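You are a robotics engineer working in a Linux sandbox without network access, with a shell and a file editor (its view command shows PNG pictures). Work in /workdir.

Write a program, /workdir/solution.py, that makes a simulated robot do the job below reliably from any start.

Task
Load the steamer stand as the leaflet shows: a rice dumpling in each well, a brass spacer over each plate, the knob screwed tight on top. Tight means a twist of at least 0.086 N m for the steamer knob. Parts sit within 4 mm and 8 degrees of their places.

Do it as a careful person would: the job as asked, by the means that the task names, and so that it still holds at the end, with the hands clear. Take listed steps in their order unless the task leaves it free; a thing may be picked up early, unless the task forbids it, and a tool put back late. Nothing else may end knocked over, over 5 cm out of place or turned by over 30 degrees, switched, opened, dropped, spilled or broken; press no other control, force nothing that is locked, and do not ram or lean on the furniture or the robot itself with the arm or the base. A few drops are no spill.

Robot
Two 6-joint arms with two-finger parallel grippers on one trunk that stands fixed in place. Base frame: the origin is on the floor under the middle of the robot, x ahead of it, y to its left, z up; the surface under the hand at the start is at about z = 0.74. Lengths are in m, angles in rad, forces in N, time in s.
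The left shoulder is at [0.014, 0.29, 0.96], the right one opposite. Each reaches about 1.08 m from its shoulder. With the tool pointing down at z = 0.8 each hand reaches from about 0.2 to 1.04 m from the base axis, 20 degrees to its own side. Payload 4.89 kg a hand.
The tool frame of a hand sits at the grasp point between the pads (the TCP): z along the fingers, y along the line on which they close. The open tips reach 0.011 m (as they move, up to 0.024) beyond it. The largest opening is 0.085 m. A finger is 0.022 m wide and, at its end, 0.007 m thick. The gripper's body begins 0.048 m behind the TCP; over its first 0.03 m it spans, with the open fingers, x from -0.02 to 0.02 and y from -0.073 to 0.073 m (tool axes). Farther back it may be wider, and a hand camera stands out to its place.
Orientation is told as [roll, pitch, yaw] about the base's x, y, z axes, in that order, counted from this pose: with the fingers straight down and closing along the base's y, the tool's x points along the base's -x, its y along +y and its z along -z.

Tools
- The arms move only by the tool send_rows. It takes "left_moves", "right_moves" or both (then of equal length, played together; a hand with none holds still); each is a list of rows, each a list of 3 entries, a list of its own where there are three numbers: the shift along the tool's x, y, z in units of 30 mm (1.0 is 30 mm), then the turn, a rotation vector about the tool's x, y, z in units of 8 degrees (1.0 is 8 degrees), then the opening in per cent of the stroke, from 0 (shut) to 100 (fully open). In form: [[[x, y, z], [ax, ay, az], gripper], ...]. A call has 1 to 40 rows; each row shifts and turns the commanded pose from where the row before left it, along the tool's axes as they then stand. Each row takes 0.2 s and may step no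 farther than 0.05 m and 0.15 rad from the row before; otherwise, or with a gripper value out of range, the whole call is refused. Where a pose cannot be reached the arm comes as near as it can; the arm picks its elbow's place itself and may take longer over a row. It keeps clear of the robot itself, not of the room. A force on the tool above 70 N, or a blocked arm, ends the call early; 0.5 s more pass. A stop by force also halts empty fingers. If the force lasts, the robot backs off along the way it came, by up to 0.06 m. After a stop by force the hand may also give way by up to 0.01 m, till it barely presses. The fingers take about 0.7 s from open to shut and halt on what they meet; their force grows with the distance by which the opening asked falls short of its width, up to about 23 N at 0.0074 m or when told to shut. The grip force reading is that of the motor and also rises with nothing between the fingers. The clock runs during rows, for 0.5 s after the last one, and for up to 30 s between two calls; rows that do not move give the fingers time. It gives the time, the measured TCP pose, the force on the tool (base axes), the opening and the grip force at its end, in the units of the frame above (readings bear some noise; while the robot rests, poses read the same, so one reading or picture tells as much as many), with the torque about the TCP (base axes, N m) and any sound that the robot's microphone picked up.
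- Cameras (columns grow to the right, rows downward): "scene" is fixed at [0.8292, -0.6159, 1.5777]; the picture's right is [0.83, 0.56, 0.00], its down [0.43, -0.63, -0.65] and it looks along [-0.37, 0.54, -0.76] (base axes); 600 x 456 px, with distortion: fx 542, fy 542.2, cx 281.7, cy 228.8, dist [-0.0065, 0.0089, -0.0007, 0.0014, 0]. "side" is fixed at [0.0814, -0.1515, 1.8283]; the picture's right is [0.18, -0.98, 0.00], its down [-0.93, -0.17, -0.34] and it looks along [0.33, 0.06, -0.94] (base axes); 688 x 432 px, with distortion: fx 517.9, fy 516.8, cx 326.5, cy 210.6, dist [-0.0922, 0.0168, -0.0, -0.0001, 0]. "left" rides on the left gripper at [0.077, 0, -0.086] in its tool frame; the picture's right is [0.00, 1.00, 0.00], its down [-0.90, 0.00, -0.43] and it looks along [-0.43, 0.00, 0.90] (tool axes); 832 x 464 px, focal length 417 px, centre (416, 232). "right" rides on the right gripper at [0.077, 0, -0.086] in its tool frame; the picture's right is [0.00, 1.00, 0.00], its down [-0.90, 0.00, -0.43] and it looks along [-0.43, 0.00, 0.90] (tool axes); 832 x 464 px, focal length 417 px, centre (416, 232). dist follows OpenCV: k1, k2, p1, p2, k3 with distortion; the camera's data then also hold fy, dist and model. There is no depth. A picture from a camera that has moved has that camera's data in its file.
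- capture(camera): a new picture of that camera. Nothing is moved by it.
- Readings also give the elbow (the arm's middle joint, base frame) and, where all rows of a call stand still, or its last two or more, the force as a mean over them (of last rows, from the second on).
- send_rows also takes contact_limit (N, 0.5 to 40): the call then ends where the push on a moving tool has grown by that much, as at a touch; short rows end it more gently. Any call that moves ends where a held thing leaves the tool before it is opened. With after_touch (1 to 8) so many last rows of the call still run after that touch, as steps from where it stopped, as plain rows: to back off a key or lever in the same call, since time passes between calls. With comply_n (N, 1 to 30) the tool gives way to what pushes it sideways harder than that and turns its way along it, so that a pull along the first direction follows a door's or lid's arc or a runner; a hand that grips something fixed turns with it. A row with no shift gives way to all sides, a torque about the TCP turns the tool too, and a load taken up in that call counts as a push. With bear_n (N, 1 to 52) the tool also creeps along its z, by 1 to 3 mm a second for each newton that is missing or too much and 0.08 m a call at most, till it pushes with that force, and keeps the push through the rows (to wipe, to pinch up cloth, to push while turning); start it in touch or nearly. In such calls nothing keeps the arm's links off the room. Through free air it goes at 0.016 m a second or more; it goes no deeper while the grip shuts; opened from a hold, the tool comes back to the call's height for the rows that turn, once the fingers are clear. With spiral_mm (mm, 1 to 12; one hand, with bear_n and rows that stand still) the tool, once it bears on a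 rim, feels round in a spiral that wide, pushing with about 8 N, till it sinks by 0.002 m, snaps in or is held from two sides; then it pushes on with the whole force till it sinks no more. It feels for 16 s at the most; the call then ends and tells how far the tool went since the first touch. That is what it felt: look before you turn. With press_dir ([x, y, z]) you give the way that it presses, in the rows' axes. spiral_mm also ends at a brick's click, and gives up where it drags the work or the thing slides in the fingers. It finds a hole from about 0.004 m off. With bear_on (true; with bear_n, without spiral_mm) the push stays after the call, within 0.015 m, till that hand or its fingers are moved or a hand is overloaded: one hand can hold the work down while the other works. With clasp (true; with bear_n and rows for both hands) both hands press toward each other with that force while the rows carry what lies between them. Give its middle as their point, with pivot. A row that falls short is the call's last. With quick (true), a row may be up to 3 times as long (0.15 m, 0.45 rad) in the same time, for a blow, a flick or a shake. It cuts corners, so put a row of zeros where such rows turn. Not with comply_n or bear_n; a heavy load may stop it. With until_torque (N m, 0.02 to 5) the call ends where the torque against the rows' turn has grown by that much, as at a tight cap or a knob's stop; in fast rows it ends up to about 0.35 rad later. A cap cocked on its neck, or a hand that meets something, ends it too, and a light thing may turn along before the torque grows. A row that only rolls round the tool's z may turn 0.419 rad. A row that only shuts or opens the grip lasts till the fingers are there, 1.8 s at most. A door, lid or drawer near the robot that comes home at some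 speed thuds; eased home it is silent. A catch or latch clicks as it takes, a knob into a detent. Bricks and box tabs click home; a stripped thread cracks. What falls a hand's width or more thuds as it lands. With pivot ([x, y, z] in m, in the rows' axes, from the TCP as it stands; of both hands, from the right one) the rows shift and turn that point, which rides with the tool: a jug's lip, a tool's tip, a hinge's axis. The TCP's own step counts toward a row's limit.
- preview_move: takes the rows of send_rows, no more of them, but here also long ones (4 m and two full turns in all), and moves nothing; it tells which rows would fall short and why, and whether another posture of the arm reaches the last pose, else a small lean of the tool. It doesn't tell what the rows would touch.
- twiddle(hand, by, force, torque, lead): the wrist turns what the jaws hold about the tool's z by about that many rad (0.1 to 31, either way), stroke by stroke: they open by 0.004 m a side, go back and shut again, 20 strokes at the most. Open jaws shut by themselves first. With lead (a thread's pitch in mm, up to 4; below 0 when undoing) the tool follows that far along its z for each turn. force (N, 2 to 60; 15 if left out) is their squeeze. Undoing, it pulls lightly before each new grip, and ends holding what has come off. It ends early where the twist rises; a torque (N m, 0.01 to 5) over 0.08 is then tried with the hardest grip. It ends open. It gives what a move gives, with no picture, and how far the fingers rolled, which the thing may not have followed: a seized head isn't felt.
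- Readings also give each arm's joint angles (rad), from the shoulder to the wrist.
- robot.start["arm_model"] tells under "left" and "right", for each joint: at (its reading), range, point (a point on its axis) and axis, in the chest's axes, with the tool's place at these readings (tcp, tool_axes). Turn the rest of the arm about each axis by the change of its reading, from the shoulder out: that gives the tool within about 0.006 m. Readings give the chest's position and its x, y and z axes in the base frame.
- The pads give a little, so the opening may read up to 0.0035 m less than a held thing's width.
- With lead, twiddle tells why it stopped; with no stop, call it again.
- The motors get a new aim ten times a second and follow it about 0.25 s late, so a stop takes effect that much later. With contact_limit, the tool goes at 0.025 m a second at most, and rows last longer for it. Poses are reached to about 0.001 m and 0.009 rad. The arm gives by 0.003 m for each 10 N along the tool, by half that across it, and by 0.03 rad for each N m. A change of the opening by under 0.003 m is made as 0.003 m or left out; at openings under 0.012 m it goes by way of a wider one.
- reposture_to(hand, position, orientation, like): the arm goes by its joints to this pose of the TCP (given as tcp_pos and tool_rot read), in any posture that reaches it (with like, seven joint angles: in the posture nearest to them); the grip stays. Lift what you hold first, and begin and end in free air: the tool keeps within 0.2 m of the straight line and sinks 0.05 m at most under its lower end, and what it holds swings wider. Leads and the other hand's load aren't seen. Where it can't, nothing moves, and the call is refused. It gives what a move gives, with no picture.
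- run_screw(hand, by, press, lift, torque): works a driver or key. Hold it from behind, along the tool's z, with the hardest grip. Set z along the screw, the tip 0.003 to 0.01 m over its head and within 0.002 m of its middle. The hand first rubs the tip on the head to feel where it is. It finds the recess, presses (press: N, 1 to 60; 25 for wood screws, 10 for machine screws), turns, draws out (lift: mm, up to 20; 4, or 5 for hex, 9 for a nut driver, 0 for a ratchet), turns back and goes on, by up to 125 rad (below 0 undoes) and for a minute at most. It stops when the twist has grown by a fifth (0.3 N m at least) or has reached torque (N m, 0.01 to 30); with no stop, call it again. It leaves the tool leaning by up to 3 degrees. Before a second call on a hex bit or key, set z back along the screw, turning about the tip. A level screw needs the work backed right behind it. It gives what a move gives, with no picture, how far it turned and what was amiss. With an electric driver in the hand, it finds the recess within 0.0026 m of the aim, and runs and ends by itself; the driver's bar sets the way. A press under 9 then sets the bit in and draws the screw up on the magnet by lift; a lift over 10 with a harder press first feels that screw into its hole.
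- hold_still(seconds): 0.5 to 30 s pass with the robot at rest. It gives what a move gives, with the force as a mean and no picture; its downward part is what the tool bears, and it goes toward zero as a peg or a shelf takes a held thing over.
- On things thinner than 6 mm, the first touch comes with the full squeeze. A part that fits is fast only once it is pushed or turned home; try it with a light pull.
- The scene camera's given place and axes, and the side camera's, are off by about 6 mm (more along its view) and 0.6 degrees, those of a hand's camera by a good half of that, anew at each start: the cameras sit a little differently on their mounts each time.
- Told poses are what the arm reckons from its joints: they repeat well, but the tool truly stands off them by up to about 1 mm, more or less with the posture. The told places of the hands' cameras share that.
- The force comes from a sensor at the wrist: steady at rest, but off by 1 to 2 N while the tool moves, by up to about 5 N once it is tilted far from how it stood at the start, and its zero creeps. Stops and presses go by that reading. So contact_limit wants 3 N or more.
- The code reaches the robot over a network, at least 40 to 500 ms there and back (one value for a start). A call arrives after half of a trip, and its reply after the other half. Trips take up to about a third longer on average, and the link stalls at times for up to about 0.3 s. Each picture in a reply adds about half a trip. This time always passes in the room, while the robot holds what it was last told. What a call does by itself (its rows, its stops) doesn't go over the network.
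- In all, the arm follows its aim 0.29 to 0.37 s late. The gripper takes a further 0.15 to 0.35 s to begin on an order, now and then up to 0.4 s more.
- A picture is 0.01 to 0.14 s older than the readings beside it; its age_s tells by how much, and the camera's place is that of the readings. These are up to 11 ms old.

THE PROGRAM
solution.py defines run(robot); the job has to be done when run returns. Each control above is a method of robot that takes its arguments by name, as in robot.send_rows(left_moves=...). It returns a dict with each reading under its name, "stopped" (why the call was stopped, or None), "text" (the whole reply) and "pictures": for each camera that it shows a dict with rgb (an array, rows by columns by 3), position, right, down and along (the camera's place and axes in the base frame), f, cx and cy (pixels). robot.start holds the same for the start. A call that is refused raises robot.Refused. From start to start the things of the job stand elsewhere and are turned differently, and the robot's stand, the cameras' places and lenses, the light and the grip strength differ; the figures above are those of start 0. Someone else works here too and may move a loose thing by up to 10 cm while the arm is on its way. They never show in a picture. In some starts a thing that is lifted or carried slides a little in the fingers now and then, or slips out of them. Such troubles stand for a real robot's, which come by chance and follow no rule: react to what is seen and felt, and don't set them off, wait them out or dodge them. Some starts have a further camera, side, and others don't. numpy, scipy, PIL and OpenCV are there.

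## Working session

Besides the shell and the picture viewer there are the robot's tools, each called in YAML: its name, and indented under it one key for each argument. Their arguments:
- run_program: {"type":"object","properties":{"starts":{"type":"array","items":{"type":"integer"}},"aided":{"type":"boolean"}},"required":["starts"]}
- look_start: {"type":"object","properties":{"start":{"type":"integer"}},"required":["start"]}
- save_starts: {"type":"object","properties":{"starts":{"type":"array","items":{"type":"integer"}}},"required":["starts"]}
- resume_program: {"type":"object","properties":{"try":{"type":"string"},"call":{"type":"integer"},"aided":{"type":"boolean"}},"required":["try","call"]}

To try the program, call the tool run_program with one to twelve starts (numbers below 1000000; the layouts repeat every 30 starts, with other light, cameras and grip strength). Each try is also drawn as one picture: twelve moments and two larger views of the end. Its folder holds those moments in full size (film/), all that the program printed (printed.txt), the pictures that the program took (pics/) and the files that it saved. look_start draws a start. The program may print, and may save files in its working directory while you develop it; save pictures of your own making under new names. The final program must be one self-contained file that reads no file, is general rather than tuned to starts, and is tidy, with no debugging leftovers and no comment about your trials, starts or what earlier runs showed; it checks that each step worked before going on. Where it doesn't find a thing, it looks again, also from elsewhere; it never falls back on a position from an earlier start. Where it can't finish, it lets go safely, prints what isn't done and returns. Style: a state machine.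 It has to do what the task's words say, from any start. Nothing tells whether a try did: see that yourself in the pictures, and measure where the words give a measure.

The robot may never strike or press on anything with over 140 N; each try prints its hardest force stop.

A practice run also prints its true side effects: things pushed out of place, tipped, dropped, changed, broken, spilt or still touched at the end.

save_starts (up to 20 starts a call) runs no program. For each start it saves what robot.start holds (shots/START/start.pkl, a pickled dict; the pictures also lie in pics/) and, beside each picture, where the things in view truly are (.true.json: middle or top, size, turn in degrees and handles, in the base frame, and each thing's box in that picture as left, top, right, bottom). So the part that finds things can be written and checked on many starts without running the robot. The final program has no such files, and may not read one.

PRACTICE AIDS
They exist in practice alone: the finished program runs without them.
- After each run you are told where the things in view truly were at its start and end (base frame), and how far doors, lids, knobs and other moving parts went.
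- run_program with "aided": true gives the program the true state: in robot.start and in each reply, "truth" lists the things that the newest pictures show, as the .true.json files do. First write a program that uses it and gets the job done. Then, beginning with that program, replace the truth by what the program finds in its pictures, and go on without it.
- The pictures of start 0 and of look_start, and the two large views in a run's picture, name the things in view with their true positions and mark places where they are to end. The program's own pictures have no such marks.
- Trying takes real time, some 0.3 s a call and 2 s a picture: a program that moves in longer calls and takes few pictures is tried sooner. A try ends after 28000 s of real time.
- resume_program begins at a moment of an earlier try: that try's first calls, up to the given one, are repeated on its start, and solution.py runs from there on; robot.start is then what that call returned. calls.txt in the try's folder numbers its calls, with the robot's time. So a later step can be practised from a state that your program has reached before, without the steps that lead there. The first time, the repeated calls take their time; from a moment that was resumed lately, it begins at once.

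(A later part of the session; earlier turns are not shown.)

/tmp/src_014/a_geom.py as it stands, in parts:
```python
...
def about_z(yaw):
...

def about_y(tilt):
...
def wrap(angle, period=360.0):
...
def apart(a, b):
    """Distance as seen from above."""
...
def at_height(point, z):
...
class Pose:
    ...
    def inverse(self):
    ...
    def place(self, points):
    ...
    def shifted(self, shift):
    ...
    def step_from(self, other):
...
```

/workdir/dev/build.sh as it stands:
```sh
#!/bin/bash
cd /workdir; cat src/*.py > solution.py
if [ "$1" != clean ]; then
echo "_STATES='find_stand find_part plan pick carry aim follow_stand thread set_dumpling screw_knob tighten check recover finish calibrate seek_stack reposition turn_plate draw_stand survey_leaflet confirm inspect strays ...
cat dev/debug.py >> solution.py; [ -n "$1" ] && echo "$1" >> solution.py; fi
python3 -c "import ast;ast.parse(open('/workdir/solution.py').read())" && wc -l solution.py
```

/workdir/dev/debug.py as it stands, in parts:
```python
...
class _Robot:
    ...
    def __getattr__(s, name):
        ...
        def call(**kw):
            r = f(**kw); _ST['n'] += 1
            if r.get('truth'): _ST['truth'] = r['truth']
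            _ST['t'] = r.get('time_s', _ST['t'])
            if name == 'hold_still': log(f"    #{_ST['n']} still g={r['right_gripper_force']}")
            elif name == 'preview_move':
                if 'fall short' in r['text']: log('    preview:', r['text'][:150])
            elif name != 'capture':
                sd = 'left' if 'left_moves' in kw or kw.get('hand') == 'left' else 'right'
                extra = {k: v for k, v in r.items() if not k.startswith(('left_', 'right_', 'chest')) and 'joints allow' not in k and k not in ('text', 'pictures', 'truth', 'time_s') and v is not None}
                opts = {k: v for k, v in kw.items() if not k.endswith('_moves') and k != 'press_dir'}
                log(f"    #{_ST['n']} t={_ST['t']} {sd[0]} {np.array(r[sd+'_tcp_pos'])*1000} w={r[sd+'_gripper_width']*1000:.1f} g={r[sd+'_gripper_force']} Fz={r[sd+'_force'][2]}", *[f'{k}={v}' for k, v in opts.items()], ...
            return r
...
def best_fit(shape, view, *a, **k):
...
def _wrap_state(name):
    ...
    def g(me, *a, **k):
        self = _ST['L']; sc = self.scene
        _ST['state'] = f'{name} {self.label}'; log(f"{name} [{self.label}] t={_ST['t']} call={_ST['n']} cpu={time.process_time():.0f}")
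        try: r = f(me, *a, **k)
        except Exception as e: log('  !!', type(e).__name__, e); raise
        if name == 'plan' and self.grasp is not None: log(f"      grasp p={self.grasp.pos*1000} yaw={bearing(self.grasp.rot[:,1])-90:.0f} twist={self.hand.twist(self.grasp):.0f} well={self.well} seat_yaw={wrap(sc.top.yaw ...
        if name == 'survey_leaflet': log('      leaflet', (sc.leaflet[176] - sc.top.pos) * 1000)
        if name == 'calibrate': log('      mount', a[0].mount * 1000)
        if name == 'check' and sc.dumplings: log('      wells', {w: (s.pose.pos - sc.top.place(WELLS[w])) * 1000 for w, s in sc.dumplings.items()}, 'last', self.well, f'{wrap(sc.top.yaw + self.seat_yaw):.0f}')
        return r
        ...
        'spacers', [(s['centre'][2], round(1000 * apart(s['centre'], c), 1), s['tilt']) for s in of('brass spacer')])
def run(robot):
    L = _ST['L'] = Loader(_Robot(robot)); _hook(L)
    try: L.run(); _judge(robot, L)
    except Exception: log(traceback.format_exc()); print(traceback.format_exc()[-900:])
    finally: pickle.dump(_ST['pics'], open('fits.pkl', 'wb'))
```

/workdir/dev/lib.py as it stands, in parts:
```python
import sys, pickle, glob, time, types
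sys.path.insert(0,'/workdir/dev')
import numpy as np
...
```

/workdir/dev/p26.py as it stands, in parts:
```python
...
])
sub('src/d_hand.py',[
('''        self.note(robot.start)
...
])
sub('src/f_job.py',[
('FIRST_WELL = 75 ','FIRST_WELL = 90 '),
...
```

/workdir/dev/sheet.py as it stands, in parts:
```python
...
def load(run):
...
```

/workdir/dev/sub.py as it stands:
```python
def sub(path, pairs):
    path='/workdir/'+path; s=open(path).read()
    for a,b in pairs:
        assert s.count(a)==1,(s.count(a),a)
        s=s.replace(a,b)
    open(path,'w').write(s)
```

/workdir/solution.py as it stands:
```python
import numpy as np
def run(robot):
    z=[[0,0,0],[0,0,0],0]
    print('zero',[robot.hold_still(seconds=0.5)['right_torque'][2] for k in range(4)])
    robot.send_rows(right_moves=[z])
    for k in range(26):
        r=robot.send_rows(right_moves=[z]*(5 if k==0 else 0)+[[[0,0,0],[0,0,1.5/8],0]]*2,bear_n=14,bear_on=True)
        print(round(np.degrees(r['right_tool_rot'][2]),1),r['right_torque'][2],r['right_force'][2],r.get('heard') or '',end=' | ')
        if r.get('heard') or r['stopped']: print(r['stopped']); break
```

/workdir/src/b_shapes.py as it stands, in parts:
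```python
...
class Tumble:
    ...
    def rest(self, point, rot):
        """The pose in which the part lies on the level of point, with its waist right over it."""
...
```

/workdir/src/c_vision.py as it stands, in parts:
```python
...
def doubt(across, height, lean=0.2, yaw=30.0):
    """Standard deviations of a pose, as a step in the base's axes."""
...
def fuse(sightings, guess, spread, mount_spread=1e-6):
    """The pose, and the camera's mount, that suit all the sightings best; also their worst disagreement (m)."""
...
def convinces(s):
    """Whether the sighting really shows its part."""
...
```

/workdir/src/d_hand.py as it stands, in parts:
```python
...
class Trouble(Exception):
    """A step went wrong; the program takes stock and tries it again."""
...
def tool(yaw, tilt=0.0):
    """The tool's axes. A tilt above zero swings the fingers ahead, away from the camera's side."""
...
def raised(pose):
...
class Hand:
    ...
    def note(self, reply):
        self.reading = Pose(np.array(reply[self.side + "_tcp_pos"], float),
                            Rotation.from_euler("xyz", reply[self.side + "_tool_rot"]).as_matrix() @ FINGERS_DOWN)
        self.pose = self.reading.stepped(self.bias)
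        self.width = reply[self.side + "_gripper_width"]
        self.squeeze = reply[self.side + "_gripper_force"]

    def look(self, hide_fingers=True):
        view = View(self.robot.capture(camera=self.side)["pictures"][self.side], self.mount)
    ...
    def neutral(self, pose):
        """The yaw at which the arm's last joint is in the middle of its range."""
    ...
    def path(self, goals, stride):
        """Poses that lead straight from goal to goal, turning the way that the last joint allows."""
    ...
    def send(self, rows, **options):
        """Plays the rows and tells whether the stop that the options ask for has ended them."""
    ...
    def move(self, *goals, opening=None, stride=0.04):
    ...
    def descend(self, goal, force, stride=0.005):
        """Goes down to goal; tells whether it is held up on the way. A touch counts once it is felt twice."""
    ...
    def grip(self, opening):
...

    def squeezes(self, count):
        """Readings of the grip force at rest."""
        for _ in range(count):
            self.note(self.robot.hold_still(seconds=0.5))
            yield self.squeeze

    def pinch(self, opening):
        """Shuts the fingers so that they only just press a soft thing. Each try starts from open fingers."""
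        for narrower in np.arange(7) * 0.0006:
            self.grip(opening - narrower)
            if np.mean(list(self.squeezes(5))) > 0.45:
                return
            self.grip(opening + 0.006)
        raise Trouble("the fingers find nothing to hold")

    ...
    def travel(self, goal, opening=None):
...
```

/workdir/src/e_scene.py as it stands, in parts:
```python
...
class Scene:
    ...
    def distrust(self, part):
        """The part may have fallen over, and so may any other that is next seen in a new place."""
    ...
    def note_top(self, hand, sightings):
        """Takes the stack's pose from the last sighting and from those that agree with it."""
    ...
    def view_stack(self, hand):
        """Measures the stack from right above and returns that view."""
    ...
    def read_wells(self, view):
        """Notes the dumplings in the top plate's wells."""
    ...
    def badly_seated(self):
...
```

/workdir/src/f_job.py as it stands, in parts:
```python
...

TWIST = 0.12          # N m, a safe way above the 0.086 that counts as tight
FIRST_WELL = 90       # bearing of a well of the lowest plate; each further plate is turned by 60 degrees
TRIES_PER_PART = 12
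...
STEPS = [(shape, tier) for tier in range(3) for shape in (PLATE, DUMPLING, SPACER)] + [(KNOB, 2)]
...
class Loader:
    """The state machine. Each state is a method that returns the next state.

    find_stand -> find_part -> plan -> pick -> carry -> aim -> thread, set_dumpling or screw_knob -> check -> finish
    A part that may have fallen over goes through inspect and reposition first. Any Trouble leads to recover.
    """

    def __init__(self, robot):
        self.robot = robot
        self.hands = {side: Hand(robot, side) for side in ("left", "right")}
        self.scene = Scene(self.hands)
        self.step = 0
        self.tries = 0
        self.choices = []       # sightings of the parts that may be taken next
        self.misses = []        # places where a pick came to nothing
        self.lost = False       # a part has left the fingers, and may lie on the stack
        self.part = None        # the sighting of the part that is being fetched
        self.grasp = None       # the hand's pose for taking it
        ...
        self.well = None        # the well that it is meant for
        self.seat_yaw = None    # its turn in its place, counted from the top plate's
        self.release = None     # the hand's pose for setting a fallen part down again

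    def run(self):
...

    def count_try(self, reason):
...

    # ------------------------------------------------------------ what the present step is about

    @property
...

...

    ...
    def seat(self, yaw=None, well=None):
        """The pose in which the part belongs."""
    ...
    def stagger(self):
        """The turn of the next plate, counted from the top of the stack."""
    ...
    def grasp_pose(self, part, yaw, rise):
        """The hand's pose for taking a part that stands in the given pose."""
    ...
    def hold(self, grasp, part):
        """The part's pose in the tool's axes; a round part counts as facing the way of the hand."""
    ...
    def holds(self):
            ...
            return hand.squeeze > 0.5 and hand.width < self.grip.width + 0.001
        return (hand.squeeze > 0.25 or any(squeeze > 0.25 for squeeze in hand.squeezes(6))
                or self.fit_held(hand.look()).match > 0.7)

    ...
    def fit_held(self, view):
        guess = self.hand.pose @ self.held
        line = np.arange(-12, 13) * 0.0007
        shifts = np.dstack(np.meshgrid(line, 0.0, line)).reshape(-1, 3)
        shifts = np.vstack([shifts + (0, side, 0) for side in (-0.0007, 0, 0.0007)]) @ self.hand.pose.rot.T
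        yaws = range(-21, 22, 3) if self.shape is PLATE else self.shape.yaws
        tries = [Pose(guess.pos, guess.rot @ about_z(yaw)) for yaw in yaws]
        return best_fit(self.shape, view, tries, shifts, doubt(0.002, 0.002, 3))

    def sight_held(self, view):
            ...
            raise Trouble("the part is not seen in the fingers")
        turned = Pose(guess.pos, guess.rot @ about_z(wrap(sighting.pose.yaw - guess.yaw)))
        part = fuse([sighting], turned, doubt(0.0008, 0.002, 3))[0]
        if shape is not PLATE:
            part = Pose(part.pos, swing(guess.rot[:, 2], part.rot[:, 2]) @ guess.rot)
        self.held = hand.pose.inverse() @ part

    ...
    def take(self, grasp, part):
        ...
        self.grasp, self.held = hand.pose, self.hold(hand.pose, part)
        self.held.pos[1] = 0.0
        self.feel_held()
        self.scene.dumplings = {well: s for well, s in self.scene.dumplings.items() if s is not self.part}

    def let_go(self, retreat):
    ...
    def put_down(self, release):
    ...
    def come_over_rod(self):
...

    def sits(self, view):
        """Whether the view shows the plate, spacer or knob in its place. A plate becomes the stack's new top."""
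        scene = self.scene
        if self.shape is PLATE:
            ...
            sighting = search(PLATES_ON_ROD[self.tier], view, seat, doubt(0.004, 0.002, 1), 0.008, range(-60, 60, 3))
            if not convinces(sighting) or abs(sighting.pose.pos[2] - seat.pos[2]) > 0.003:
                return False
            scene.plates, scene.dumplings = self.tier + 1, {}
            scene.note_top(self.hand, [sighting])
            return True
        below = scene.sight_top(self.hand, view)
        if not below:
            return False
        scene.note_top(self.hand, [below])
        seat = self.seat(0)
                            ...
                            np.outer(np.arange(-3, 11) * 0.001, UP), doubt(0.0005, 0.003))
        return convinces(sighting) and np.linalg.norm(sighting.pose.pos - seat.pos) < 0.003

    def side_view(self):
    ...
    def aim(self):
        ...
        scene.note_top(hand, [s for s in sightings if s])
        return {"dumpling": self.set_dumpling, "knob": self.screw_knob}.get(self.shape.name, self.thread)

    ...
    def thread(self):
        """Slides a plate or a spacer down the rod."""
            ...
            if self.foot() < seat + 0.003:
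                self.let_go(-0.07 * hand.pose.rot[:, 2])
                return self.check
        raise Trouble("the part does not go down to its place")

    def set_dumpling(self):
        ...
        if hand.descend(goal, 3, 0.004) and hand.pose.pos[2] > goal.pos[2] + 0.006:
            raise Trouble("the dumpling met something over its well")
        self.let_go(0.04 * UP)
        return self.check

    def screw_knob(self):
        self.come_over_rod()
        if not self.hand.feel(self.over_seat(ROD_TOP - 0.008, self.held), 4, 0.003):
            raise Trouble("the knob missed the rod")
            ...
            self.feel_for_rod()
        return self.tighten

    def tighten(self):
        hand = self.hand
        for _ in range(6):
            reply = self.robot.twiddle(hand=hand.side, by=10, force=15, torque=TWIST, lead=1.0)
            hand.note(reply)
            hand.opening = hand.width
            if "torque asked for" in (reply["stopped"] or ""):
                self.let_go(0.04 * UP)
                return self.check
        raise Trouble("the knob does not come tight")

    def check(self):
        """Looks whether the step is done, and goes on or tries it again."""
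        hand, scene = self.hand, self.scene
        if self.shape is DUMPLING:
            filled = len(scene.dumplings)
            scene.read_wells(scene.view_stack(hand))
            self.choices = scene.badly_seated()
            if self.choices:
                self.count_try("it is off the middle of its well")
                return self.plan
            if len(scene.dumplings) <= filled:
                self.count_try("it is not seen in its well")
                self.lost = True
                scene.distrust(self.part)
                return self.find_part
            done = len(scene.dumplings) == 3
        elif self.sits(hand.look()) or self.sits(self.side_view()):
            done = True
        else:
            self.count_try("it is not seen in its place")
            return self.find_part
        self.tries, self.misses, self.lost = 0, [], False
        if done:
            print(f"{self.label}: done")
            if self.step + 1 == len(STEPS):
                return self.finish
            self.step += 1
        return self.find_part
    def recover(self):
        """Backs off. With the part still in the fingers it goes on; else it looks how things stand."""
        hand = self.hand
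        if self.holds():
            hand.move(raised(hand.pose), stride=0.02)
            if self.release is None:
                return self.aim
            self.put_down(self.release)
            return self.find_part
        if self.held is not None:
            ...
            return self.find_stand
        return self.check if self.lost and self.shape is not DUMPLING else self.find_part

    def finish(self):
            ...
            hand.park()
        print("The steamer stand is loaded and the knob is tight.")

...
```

```bash
cd /workdir; cat > dev/p27.py <<'E'
import sys; sys.path.insert(0,'/workdir/dev')
from sub import sub
sub('src/d_hand.py',[
('''        self.squeeze = reply[self.side + "_gripper_force"]
''','''        self.squeeze = reply[self.side + "_gripper_force"]
        self.torque = reply[self.side + "_torque"][2]
'''),
('''    def squeezes(self, count):
        """Readings of the grip force at rest."""
        for _ in range(count):
            self.note(self.robot.hold_still(seconds=0.5))
            yield self.squeeze
''','''    def at_rest(self):
        """The hand with new readings, taken at rest."""
        self.note(self.robot.hold_still(seconds=0.5))
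        return self

    def twiddle(self, by, torque):
        """Spins what is between the fingers along its thread. Tells how far, and whether that ended early."""
        reply = self.robot.twiddle(hand=self.side, by=by, force=15, torque=torque, lead=math.copysign(1.0, by))
        self.note(reply)
        self.opening = 0.0 if self.squeeze > 3 else self.width
        return abs(reply.get("fingers rolled", 0.0)), bool(reply["stopped"])
'''),
('np.mean(list(self.squeezes(5))) > 0.45','np.mean([self.at_rest().squeeze for _ in range(5)]) > 0.45'),
])
sub('src/f_job.py',[
('TWIST = 0.12          # N m, a safe way above the 0.086 that counts as tight\n',
 'TWIST = 0.16          # N m, a safe way above the 0.086 that counts as tight\nTHREAD = 37.5         # rad that the knob turns from the rod\'s end to its seat\n'),
('''        self.release = None     # the hand's pose for setting a fallen part down again
''','''        self.release = None     # the hand's pose for setting it down on the tray or the board instead
        self.fumbles = 0        # tries that have gone wrong with the present hold
        self.twist = 0.0        # the twist that was measured at the knob
'''),
('any(squeeze > 0.25 for squeeze in hand.squeezes(6))','any(hand.at_rest().squeeze > 0.25 for _ in range(6))'),
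('''        guess = self.hand.pose @ self.held
        line = np.arange(-12, 13) * 0.0007
''','''        """The sighting of the held part, which may have slid along the pads or swung between them."""
        line = np.arange(-12, 13) * 0.0007
'''),
('''        tries = [Pose(guess.pos, guess.rot @ about_z(yaw)) for yaw in yaws]
        return best_fit(self.shape, view, tries, shifts, doubt(0.002, 0.002, 3))
''','''        pads, sightings = Pose(np.array([0, 0, 0.018])), []
        for swung in (0, -1.5, 1.5, -3, 3, -5, 5, -8, 8, -12, 12) if self.shape is not DUMPLING else (0,):
            guess = self.hand.pose @ Pose(pads.pos, about_y(swung)) @ pads.inverse() @ self.held
            tries = [Pose(guess.pos, guess.rot @ about_z(yaw)) for yaw in yaws]
            sightings.append(best_fit(self.shape, view, tries, shifts, doubt(0.002, 0.002, 3)))
            if sightings[-1].match > (0.55 if self.shape is PLATE else 0.7):
                break
        return max(sightings, key=lambda s: s.match + 0.01 * s.spots)
'''),
('''        turned = Pose(guess.pos, guess.rot @ about_z(wrap(sighting.pose.yaw - guess.yaw)))
        part = fuse([sighting], turned, doubt(0.0008, 0.002, 3))[0]
''','''        turned = Pose(guess.pos, guess.rot @ about_z(wrap(sighting.pose.yaw - guess.yaw)))
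        slid = sighting.pose.step_from(turned)
        part = fuse([sighting], turned, np.hypot(doubt(0.0008, 0.002, 3), slid))[0]
'''),
('''        self.held.pos[1] = 0.0
''','''        self.held.pos[1], self.fumbles = 0.0, 0
'''),
('''    def sits(self, view):
        """Whether the view shows the plate, spacer or knob in its place. A plate becomes the stack's new top."""
''','''    def sight_seated(self, view):
        """The plate, spacer or knob on the rod in its place, or None. A knob counts anywhere on its thread."""
'''),
('''            if not convinces(sighting) or abs(sighting.pose.pos[2] - seat.pos[2]) > 0.003:
                return False
            scene.plates, scene.dumplings = self.tier + 1, {}
            scene.note_top(self.hand, [sighting])
            return True
''','''            return sighting if convinces(sighting) and abs(sighting.pose.pos[2] - seat.pos[2]) < 0.004 else None
'''),
('''        if not below:
            return False
''','''        if not below:
            return None
'''),
('''        return convinces(sighting) and np.linalg.norm(sighting.pose.pos - seat.pos) < 0.003
''','''        low = abs(sighting.pose.pos[2] - seat.pos[2]) < (0.013 if self.shape is KNOB else 0.004)
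        return sighting if convinces(sighting) and low and apart(sighting.pose.pos, seat.pos) < 0.003 else None
'''),
('''    def screw_knob(self):
        self.come_over_rod()
''','''    def start_knob(self):
        """Sets the knob on the rod's end. It has to sit straight in the fingers, which turn about their own axis."""
        if math.hypot(*self.held.pos[:2]) > 0.0015 or self.held.lean < 176.5:
            self.release = self.grasp
            raise Trouble("it sits askew in the fingers")
        self.come_over_rod()
'''),
('"knob": self.screw_knob}','"knob": self.start_knob}'),
('''        return self.tighten

    def tighten(self):
        hand = self.hand
        for _ in range(6):
            reply = self.robot.twiddle(hand=hand.side, by=10, force=15, torque=TWIST, lead=1.0)
            hand.note(reply)
            hand.opening = hand.width
            if "torque asked for" in (reply["stopped"] or ""):
                self.let_go(0.04 * UP)
                return self.check
        raise Trouble("the knob does not come tight")

    def check(self):
        """Looks whether the step is done, and goes on or tries it again."""
        hand, scene = self.hand, self.scene
        if self.shape is DUMPLING:
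            filled = len(scene.dumplings)
            scene.read_wells(scene.view_stack(hand))
            self.choices = scene.badly_seated()
            if self.choices:
                self.count_try("it is off the middle of its well")
                return self.plan
            if len(scene.dumplings) <= filled:
                self.count_try("it is not seen in its well")
                self.lost = True
                scene.distrust(self.part)
                return self.find_part
            done = len(scene.dumplings) == 3
        elif self.sits(hand.look()) or self.sits(self.side_view()):
            done = True
        else:
            self.count_try("it is not seen in its place")
            return self.find_part
        self.tries, self.misses, self.lost = 0, [], False
        if done:
            print(f"{self.label}: done")
            if self.step + 1 == len(STEPS):
                return self.finish
            self.step += 1
        return self.find_part
''','''        return self.spin_knob

    def spin_knob(self):
        """Spins the knob down its thread. A knob that binds on the way is not forced."""
        self.held, self.lost, self.twist, rolled = None, True, 0.0, 0.0
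        for _ in range(8):
            angle, resists = self.hand.twiddle(10, torque=0.09)
            rolled += angle
            if rolled > THREAD + (-8 if resists else 10):
                return self.tighten
        raise Trouble("it binds before it is down")

    def tighten(self):
        """Turns the knob on by degrees till the twist is measured. The hand's push keeps the stand from turning."""
        hand = self.hand
        zero = np.mean([hand.at_rest().torque for _ in range(3)])
        hand.grip(0.0)
        if hand.width < self.grip.width - 0.008:
            raise Trouble("it is not on the rod")
        hand.send([[[0, 0, 0], [0, 0, 0], 0]] * 5, bear_n=12, bear_on=True)
        for _ in range(40):
            hand.send([[[0, 0, 0], [0, 0, 0.15], 0]] * 2, bear_n=12, bear_on=True)
            if hand.torque - zero > TWIST:
                self.twist = hand.torque - zero
                break
        self.let_go(0.04 * UP)
        return self.check_rod

    def unscrew(self):
        """Takes a knob that has not come tight off the rod, to start it anew."""
        hand, knob = self.hand, self.choices[0].pose
        grasp = self.grasp_pose(knob, hand.neutral(Pose(knob.pos, tool(0))), self.grip.rises[0])
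        hand.travel(grasp.shifted(UP * 0.028), self.grip.open_to)
        if hand.descend(grasp, 3.5):
            raise Trouble("the fingers met something on the way down")
        for _ in range(6):
            hand.twiddle(-10, torque=0.3)
            if hand.opening == 0:
                self.held, self.fumbles = self.hold(grasp, knob), 0
                hand.move(raised(hand.pose), stride=0.005)
                return self.aim
        raise Trouble("it does not come off")

    def check_wells(self):
        """Looks whether one more well is filled, and whether each dumpling lies in the middle of its well."""
        scene, filled = self.scene, len(self.scene.dumplings)
        scene.read_wells(scene.view_stack(self.hand))
        self.choices = scene.badly_seated()
        if self.choices:
            self.count_try("it is off the middle of its well")
            return self.plan
        if len(scene.dumplings) == 3:
            return self.advance
        self.lost = len(scene.dumplings) <= filled
        if self.lost:
            self.count_try("it is not seen in its well")
            scene.distrust(self.part)
        else:
            self.tries, self.misses = 0, []
        return self.find_part

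    def check_rod(self):
        """Looks whether the plate, spacer or knob is in its place on the rod."""
        hand, scene = self.hand, self.scene
        sighting = self.sight_seated(hand.look()) or self.sight_seated(self.side_view())
        if not sighting:
            self.count_try("it is not seen in its place")
            return self.find_part
        self.choices = [replace(sighting, shape=self.shape)]
        if self.shape is KNOB and self.twist < TWIST:
            self.count_try("it is not tight")
            return self.unscrew
        if self.shape is PLATE:
            if abs(wrap(sighting.pose.yaw - scene.top.yaw - self.stagger(), 120)) > (5 if scene.plates else 15):
                self.count_try("its wells are out of line")
                return self.plan
            scene.plates, scene.dumplings = self.tier + 1, {}
            scene.note_top(hand, [sighting])
        return self.advance

    def advance(self):
        print(f"{self.label}: done")
        self.tries, self.misses, self.lost = 0, [], False
        if self.shape is KNOB:
            return self.finish
        self.step += 1
        return self.find_part
'''),
('''                self.let_go(-0.07 * hand.pose.rot[:, 2])
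                return self.check
''','''                self.let_go(-0.07 * hand.pose.rot[:, 2])
                return self.check_rod
'''),
('''over its well")
        self.let_go(0.04 * UP)
        return self.check
''','''over its well")
        self.let_go(0.04 * UP)
        return self.check_wells
'''),
('''        """Backs off. With the part still in the fingers it goes on; else it looks how things stand."""
''','''        """Backs off. A part that is still held is tried again or put back; else the hand looks how things stand."""
'''),
('''            if self.release is None:
                return self.aim
            self.put_down(self.release)
''','''            self.fumbles += 1
            if self.release is None and self.fumbles < 3:
                return self.aim
            self.put_down(self.release or self.grasp)
'''),
('return self.check if self.lost','return self.check_rod if self.lost'),
('''print("The steamer stand is loaded and the knob is tight.")''','''print(f"The steamer stand is loaded; the knob was tightened with {self.twist:.2f} N m.")'''),
('''    find_stand -> find_part -> plan -> pick -> carry -> aim -> thread, set_dumpling or screw_knob -> check -> finish
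    A part that may have fallen over goes through inspect and reposition first. Any Trouble leads to recover.
''','''    find_stand leads to a round for each part: find_part -> plan -> pick -> carry -> aim, and from there
        for a plate or a spacer: thread -> check_rod -> advance
        for a dumpling: set_dumpling -> check_wells -> advance
        for the knob: start_knob -> spin_knob -> tighten -> check_rod -> advance -> finish
    A part that may have fallen over goes through inspect and reposition first. Any Trouble leads to recover.
'''),
])
sub('dev/debug.py',[("name == 'check' and","name == 'check_wells' and"),("still g={r['right_gripper_force']}","still g={r['right_gripper_force']} T={r['right_torque'][2]} {r.get('heard') or ''}"),
(" Fz={r[sd+'_force'][2]}\""," Fz={r[sd+'_force'][2]}\" + (f\" T={r[sd+'_torque'][2]}\" if 'bear_on' in kw else '')"),
("and 'joints allow' not in k","and 'joints allow' not in k and not k.startswith(('head pan', 'stopped in'))")])
E
python3 dev/p27.py; sed -i "s/screw_knob tighten check /start_knob spin_knob tighten unscrew check_wells check_rod /" dev/build.sh; dev/build.sh; grep -n "self.check\b" src/*.py; python3 -m pyflakes solution.py 2>/dev/null | head; grep -h "mount" runs/026_start10/log.txt; grep -n "^find_part \[knob" runs/026_start10/log.txt; grep "top \[" runs/026_start10/log.txt | tail -3
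```

```text
1954 solution.py
      mount [-1.1  2.5  2.9  2.8 -0.6  4.8]
      mount [-2.6  0.4 -5.2  8.3  2.3  5.7]
728:find_part [knob] t=573.6 call=443 cpu=42
      top [511.7  43.5 845.1] yaw=-147.2 err=[-0.2 -1.4  1.1] tilt=0 dyaw=-0.2
      top [512.6  44.4 844.4] yaw=-147.3 err=[ 0.6 -0.6  0.4] tilt=0 dyaw=-0.3
      top [513.5  44.3 844.5] yaw=-149.0 err=[-0.5 -0.7  0.5] tilt=0 dyaw=-0.0
```

```bash
cd /workdir; python3 - <<'E'
import sys; sys.path.insert(0,'/workdir/dev')
from sub import sub
sub('src/f_job.py',[('''            self.count_try("it is not seen in its place")
            return self.find_part
''','''            return self.miss_part("it is not seen in its place")
'''),('''        self.lost = len(scene.dumplings) <= filled
        if self.lost:
            self.count_try("it is not seen in its well")
            scene.distrust(self.part)
        else:
            self.tries, self.misses = 0, []
        return self.find_part
''','''        if len(scene.dumplings) <= filled:
            return self.miss_part("it is not seen in its well")
        self.tries, self.misses, self.lost = 0, [], False
        return self.find_part
'''),('''    # ------------------------------------------------------------ what the present step is about
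''','''    def miss_part(self, reason):
        """The part is not where it was put, so it may have fallen anywhere. Returns the state that seeks it."""
        self.count_try(reason)
        self.lost = True
        self.scene.distrust(self.part)
        return self.find_part

    # ------------------------------------------------------------ what the present step is about
''')])
sub('dev/debug.py',[('''def run(robot):
''','''def _resume(L, step, plates, top, yaw, left, right, back):
    sc = L.scene; L.step = step; sc.plates = plates; sc.top = Pose(np.array(top) / 1000, about_z(yaw))
    for h, m in ((L.hands['left'], left), (L.hands['right'], right)):
        if m: h.mount, h.calibrated = np.array(m) / 1000, True
    sc.leaflet = Pose(at_height(sc.top.pos, TABLE) + (back, 0, 0)).place(SKINS['leaflet'])
    for h in L.hands.values(): h.keep_off = sc.leaflet
    sc.area = {side: sc.top.pos + (-0.02, 0.27 * hand.sign, 0) for side, hand in L.hands.items()}
    L.find_stand = L.find_part
def run(robot):
    if 'arm_model' not in robot.start:
        print('no arm_model'); robot.start['arm_model'] = {s: {'point': [[0.06, 0.42 * k, 0]]} for s, k in (('left', 1), ('right', -1))}
''')])
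E
python3 -c "
import pickle; print(pickle.load(open('/workdir/shots/10/start.pkl','rb'))['arm_model']['right']['point'][0])"
dev/build.sh "
def _hook(L):
    _resume(L, 9, 3, (513.5,44.5,844), -149, (-1.1,2.5,2.9,2.8,-0.6,4.8), (-2.6,0.4,-5.2,8.3,2.3,5.7), 0.15)
    f = L.check_rod
    def once():
        L.twist = 0; L.check_rod = f; return f()
    L.check_rod = once
"
```

```text
[0.06, -0.42, 0.0]
1975 solution.py
```

resume_program:
  try: "026_start10"
  call: 443
  aided: true

```text
start 10: the program ran to its end; ended at 1146 s after 137 calls; force stops 0; side effects: none; picture: runs/030_start10/film.png
truly, at the start (base frame, m): steamer stand middle [0.513, 0.045, 0.819], turned -167.0 degrees; steamer plate middle [0.362, 0.398, 0.762], turned -91.0 degrees; rice dumpling middle [0.378, -0.096, 0.761], turned 150.0 degrees; rice dumpling middle [0.403, -0.177, 0.761], turned 124.0 degrees; rice dumpling middle [0.398, -0.249, 0.761], turned 161.0 degrees; brass spacer middle [0.33, -0.088, 0.753], turned 87.0 degrees; steamer plate middle [0.36, 0.228, 0.762], turned -71.0 degrees; rice dumpling middle [0.46, -0.113, 0.761], turned 6.0 degrees; rice dumpling middle [0.472, -0.181, 0.761], turned 124.0 degrees; rice dumpling middle [0.467, -0.253, 0.761], turned 161.0 degrees; brass spacer middle [0.327, -0.142, 0.753], turned 87.0 degrees; steamer plate middle [0.523, 0.311, 0.762], turned -51.0 degrees; rice dumpling middle [0.529, -0.112, 0.761], turned -24.0 degrees; rice dumpling middle [0.541, -0.185, 0.761], turned 124.0 degrees; rice dumpling middle [0.563, -0.264, 0.762], turned 173.0 degrees; brass spacer middle [0.323, -0.196, 0.753], turned 87.0 degrees
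truly, at the end (base frame, m): steamer stand middle [0.511, 0.044, 0.819], turned -167.0 degrees; steamer plate middle [0.512, 0.044, 0.858], turned 122.0 degrees; rice dumpling middle [0.511, 0.086, 0.864], turned -169.0 degrees; steamer plate middle [0.512, 0.044, 0.812], turned -59.0 degrees; rice dumpling middle [0.511, 0.087, 0.772], turned -85.0 degrees; rice dumpling middle [0.513, 0.001, 0.818], turned -176.0 degrees; rice dumpling middle [0.476, 0.021, 0.864], turned -167.0 degrees; steamer plate middle [0.512, 0.044, 0.766], turned -119.0 degrees; rice dumpling middle [0.475, 0.022, 0.772], turned -14.0 degrees; rice dumpling middle [0.549, 0.023, 0.772], turned -112.0 degrees; rice dumpling middle [0.549, 0.023, 0.864], turned 163.0 degrees; brass spacer middle [0.511, 0.044, 0.881], turned 149.0 degrees; steamer knob middle [0.305, -0.26, 0.758], turned -88.0 degrees; folded red t-shirt middle [0.462, -0.569, 0.771], turned -89.0 degrees; folded teal t-shirt middle [0.465, -0.565, 0.75], turned -91.0 degrees; blue napkin middle [0.643, 0.619, 0.754], its own corners [[0.664, 0.649, 0.741], [0.718, 0.597, 0.742], [0.69, 0.567, 0.749], [0.551, 0.701, 0.741]], 33% lying open
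knob: it sits askew in the fingers
knob: it is not tight
knob: it sits askew in the fingers
Stopped because no knob is to be seen. Not done: the knob.
```

```bash
cd /workdir; ls; ls runs | tail -8; cat runs/030_start10/log.txt | head -150
```

```text
dev
pics
runs
shots
solution.py
src
start0
view
026_start10
026_start13
026_start2
026_start4
027_start10
028_start10
029_start10
030_start10
find_part [knob] t=0 call=0 cpu=1
    #2 t=576.5 r [ 495.8 -225.6 1049.9] w=85.2 g=0.0 Fz=1.7 
    #3 look right yaw=0
    #5 t=578.0 r [ 426.9 -180.  1051.1] w=85.2 g=0.0 Fz=1.7 
    #6 look right yaw=0
      detect dumpling 
      detect spacer 
      detect knob 0.87@0.288,-0.253
plan [knob] t=578.0 call=6 cpu=4
      grasp p=[ 286.7 -254.1  781.3] yaw=10 twist=2 well=None seat_yaw=31 gap=6.8
pick [knob] t=578.0 call=8 cpu=4
    #9 t=583.5 r [ 285.2 -252.3  826.2] w=46.4 g=0.0 Fz=1.1 
    #10 look right yaw=10
      fit knob m=0.74 sh=1.00 sp=0 p=[ 288.1 -254.4  744.6] lean=0.3  OK
    #11 t=584.6 r [ 287.4 -253.5  809.2] w=46.4 g=0.0 Fz=1.0 
    #12 t=586.5 r [ 287.4 -253.5  781.3] w=46.4 g=0.0 Fz=1.1 contact_limit=3.5 
    #13 t=588.5 r [ 287.3 -253.5  781.4] w=30.0 g=19.7 Fz=1.0 
carry [knob] t=588.5 call=13 cpu=4
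    #14 t=590.6 r [ 329.4 -241.   828.4] w=30.0 g=19.8 Fz=0.2 
    #15 t=594.2 r [513.1  45.2 961.8] w=30.0 g=19.7 Fz=1.1 
aim [knob] t=594.2 call=15 cpu=4
    #16 look right yaw=31
      fit knob m=0.75 sh=1.00 sp=0 p=[512.5  43.  925.7] lean=0.6  OK
      held [ 1.6 -0.1 36.6] moved [-0.9 -0.7  0.3] [-0.5  0.3  0. ] 
      fit plate m=0.86 sh=0.80 sp=12 p=[512.4  44.2 844.3] lean=0.4 err=[ 0.4 -0.8  0.3] tilt=0 dyaw=-0.3 OK
      top [512.4  44.2 844.2] yaw=-147.3 err=[ 0.4 -0.8  0.2] tilt=0 dyaw=-0.3
start_knob [knob] t=594.2 call=16 cpu=5
  !! Trouble it sits askew in the fingers
recover [knob] t=594.2 call=16 cpu=5
    #17 t=595.4 r [513.   45.2 961.8] w=30.0 g=20.2 Fz=0.6 
    #18 t=599.2 r [ 285.5 -253.3  796.6] w=30.0 g=19.9 Fz=0.4 
    #19 t=601.1 r [ 287.9 -253.3  782.2] w=30.0 g=20.0 Fz=0.2 contact_limit=3 
    #20 t=602.3 r [ 287.9 -253.3  782.2] w=43.6 g=0.1 Fz=0.5 
    #21 t=603.5 r [ 287.9 -253.2  832.6] w=43.6 g=0.2 Fz=-0.2 
find_part [knob] t=603.5 call=21 cpu=5
    #23 t=606.0 r [ 426.7 -177.6 1049.3] w=85.2 g=0.0 Fz=1.0 
    #24 look right yaw=0
      detect dumpling 0.53@0.288,-0.249
      detect spacer 
      detect knob 0.89@0.289,-0.253
plan [knob] t=606.0 call=24 cpu=7
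      grasp p=[ 287.8 -253.9  781.3] yaw=10 twist=2 well=None seat_yaw=33 gap=6.8
pick [knob] t=606.0 call=26 cpu=7
    #27 t=611.3 r [ 285.7 -251.6  826.8] w=46.0 g=0.0 Fz=0.3 
    #28 look right yaw=10
      fit knob m=0.72 sh=1.00 sp=0 p=[ 287.9 -254.5  744.7] lean=0.2  OK
    #29 t=612.4 r [ 287.8 -253.9  809.4] w=46.0 g=0.0 Fz=0.6 
    #30 t=614.2 r [ 287.  -253.6  781.2] w=46.0 g=0.0 Fz=0.3 contact_limit=3.5 
    #31 t=616.3 r [ 287.1 -253.6  781.3] w=29.6 g=19.5 Fz=0.0 
carry [knob] t=616.3 call=31 cpu=7
    #32 t=618.3 r [ 328.6 -242.2  828.2] w=29.6 g=20.5 Fz=-0.4 
    #33 t=621.8 r [512.1  44.7 962.4] w=29.6 g=19.5 Fz=0.2 
aim [knob] t=621.8 call=33 cpu=7
    #34 look right yaw=33
      fit knob m=0.76 sh=1.00 sp=0 p=[511.9  43.2 926.7] lean=0.4  OK
      held [ 0.1 -0.  36.6] moved [-0.6 -0.4  0.2] [-0.2  0.2  0. ] 
      fit plate m=0.87 sh=0.79 sp=12 p=[512.3  44.1 844.6] lean=0.3 err=[ 0.3 -0.9  0.6] tilt=0 dyaw=-0.3 OK
      top [512.3  44.1 844.4] yaw=-147.3 err=[ 0.3 -0.9  0.4] tilt=0 dyaw=-0.3
start_knob [knob] t=621.8 call=34 cpu=8
    #35 t=623.0 r [511.7  45.  950.1] w=29.6 g=19.5 Fz=0.1 
    #36 t=624.0 r [512.3  45.1 940.3] w=29.6 g=19.5 Fz=0.5 
    #37 t=625.5 r [511.6  45.  933.5] w=29.2 g=19.7 Fz=0.3 contact_limit=4 {'stopped': "stopped in row 5 (right hand): TOUCH; the commanded pose now lies on the row's line, as far along as the tool got"}
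spin_knob [knob] t=625.5 call=37 cpu=8
    #38 t=666.1 r [512.5  45.9 932.3] w=44.0 g=0.0 Fz=0.3 hand=right by=10 force=15 torque=0.09 lead=1.0 {'fingers rolled': 10.001, 'strokes': 5}
    #39 t=707.1 r [512.4  45.6 931.3] w=44.0 g=0.0 Fz=-0.6 hand=right by=10 force=15 torque=0.09 lead=1.0 {'fingers rolled': 10.001, 'strokes': 5}
    #40 t=749.4 r [512.2  45.6 930.2] w=43.6 g=0.0 Fz=0.0 hand=right by=10 force=15 torque=0.09 lead=1.0 {'fingers rolled': 10.001, 'strokes': 4}
    #41 t=797.6 r [511.9  44.7 929.6] w=43.6 g=0.0 Fz=0.1 hand=right by=10 force=15 torque=0.09 lead=1.0 {'stopped': 'the twist at the wrist rose to the torque asked for', 'fingers rolled': 7.924, 'strokes': 5}
tighten [knob] t=797.6 call=41 cpu=8
    #42 still g=0.0 T=-0.03 
    #43 still g=0.2 T=-0.03 
    #44 still g=0.0 T=-0.03 
    #45 t=802.6 r [511.9  44.7 929.7] w=30.8 g=19.4 Fz=0.6 
    #46 t=804.3 r [512.   44.7 929.6] w=30.8 g=19.9 Fz=11.1 T=-0.04 bear_n=12 bear_on=True 
    #47 t=805.3 r [512.   44.8 929.6] w=30.8 g=19.1 Fz=11.5 T=0.12 bear_n=12 bear_on=True 
    #48 t=806.4 r [512.1  44.8 929.6] w=30.8 g=19.4 Fz=11.5 T=0.14 bear_n=12 bear_on=True 
    #49 t=807.6 r [512.   44.7 924.5] w=44.4 g=0.0 Fz=0.7 
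    #50 t=808.8 r [511.6  44.3 963.7] w=44.4 g=0.1 Fz=-0.4 
check_rod [knob] t=808.8 call=50 cpu=8
    #51 look right yaw=66
      fit plate m=0.76 sh=0.94 sp=15 p=[512.6  43.6 844.3] lean=0.1 err=[-0.4 -0.4  0.3] tilt=0 dyaw=-0.6 OK
      top [512.6  43.6 844.2] yaw=-150.6 err=[-0.4 -0.4  0.2] tilt=0 dyaw=-0.6
      fit knob m=0.70 sh=1.00 sp=0 p=[511.9  42.8 892.4] lean=0.1  OK
unscrew [knob] t=808.8 call=51 cpu=8
    #52 t=810.7 r [511.8  44.1 957.3] w=44.4 g=0.0 Fz=1.0 
    #53 t=812.5 r [510.6  42.9 929.2] w=44.4 g=0.1 Fz=1.6 contact_limit=3.5 
    #54 t=864.5 r [509.8  44.3 932.1] w=45.6 g=0.1 Fz=0.6 hand=right by=-10 force=15 torque=0.3 lead=-1.0 {'fingers rolled': -10.001, 'strokes': 5}
    #55 t=918.5 r [509.9  45.2 933.5] w=45.6 g=0.1 Fz=1.6 hand=right by=-10 force=15 torque=0.3 lead=-1.0 {'fingers rolled': -10.001, 'strokes': 5}
    #56 t=969.9 r [510.3  44.2 935.6] w=45.6 g=0.1 Fz=0.2 hand=right by=-10 force=15 torque=0.3 lead=-1.0 {'fingers rolled': -10.001, 'strokes': 5}
    #57 t=1017.9 r [509.9  44.3 942.6] w=30.4 g=19.9 Fz=0.0 hand=right by=-10 force=15 torque=0.3 lead=-1.0 {'stopped': 'it has come off its thread and is still held', 'fingers rolled': -10.001, 'strokes': 4}
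    #58 t=1019.6 r [510.   44.6 960.9] w=30.4 g=20.1 Fz=-0.6 
aim [knob] t=1019.6 call=58 cpu=9
    #59 t=1025.0 r [512.   43.9 961. ] w=30.4 g=19.7 Fz=-0.5 
    #60 look right yaw=29
      fit knob m=0.72 sh=1.00 sp=0 p=[511.   41.8 922.1] lean=2.1  OK
      held [ 2.1  0.2 39.4] moved [-1.9 -0.8 -2.4] [-0.4  2.3  0. ] 
      fit plate m=0.88 sh=0.73 sp=12 p=[511.8  43.3 844.6] lean=0.2 err=[-0.3 -0.7  0.6] tilt=0 dyaw=-0.7 OK
      top [511.8  43.3 844.4] yaw=-148.7 err=[-0.2 -0.7  0.4] tilt=0 dyaw=-0.7
start_knob [knob] t=1025.0 call=60 cpu=9
  !! Trouble it sits askew in the fingers
recover [knob] t=1025.0 call=60 cpu=9
    #61 t=1026.2 r [512.1  43.4 961. ] w=30.4 g=19.7 Fz=-0.2 
    #62 t=1029.9 r [ 284.3 -252.4  797.4] w=30.4 g=19.8 Fz=0.9 
    #63 t=1031.2 r [ 285.9 -251.7  792.6] w=30.4 g=19.8 Fz=0.2 contact_limit=3 {'stopped': "stopped in row 4 (right hand): TOUCH; the commanded pose now lies on the row's line, as far along as the tool got"}
    #64 t=1032.2 r [ 286.3 -251.7  792.3] w=30.4 g=19.2 Fz=-0.1 contact_limit=3 {'stopped': "stopped in row 2 (right hand): TOUCH; the commanded pose now lies on the row's line, as far along as the tool got"}
    #65 t=1033.5 r [ 285.4 -252.   792.3] w=44.4 g=0.1 Fz=0.8 
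    #66 t=1034.7 r [ 285.3 -252.   842.5] w=44.4 g=0.1 Fz=0.2 
find_part [knob] t=1034.7 call=66 cpu=9
strays [knob] t=1034.7 call=66 cpu=9
    #68 t=1038.0 r [527.   46.5 977.5] w=85.2 g=0.1 Fz=1.4 
    #69 look right yaw=10
      fit plate m=0.90 sh=1.00 sp=15 p=[512.   43.6 844.2] lean=0.4 err=[-0.1 -0.4  0.2] tilt=0 dyaw=-0.7 OK
      top [511.9  43.6 844.1] yaw=-148.7 err=[-0.2 -0.4  0.1] tilt=0 dyaw=-0.7
      detect knob 
      fallen knob 
    #71 t=1050.2 r [ 424.4 -177.4 1050.1] w=85.2 g=0.0 Fz=1.5 
    #72 look right yaw=-0
      detect dumpling 0.61@0.300,-0.269
      detect spacer 
      detect knob 
    #74 t=1053.8 r [ 382.6 -218.3 1050.8] w=85.2 g=0.1 Fz=1.9 
    #75 look right yaw=-0
      detect dumpling 0.59@0.226,-0.080 0.55@0.308,-0.259 0.53@0.204,-0.174 0.53@0.191,-0.204
      detect spacer 
      detect knob 0.53@0.227,-0.152
confirm [knob] t=1053.8 call=75 cpu=24
    #77 t=1058.3 r [ 219.8 -156.7  961.1] w=85.2 g=0.2 Fz=1.0 
    #78 look right yaw=50
      fit knob m=0.39 sh=1.00 sp=0 p=[ 217.2 -147.4  740.2] lean=0.1  no
    #80 t=1061.6 r [ 218.1 -143.8  961.5] w=85.2 g=0.1 Fz=1.7 
    #81 look right yaw=-40
      fit knob m=0.27 sh=1.00 sp=0 p=[ 225.7 -159.6  740.1] lean=0.1  no
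    #83 t=1064.7 r [ 602.6 -220.  1050.1] w=85.2 g=0.0 Fz=1.0 
    #84 look right yaw=-0
      detect dumpling 0.53@0.563,-0.289
      detect spacer 
      detect knob 
    #86 t=1069.8 r [ 381.4   21.7 1052. ] w=85.2 g=0.0 Fz=1.0 
    #87 look right yaw=-0
      detect dumpling 0.56@0.224,-0.041 0.53@0.213,-0.024
      detect spacer 
      detect knob 0.54@0.191,0.007
confirm [knob] t=1069.8 call=87 cpu=29
    #89 t=1074.6 r [183.9   0.9 961. ] w=85.2 g=0.1 Fz=0.9 
    #90 look right yaw=50
      fit knob m=0.35 sh=1.00 sp=0 p=[183.6  -0.8 740.2] lean=0.0  no
    #92 t=1077.9 r [182.6  13.7 961. ] w=85.2 g=0.1 Fz=1.2 
    #93 look right yaw=-40
      fit knob m=0.31 sh=1.00 sp=0 p=[182.5  10.1 740.3] lean=0.1  no
    #95 t=1080.9 r [ 602.7   20.5 1050. ] w=85.2 g=0.0 Fz=1.0 
    #96 look right yaw=0
```

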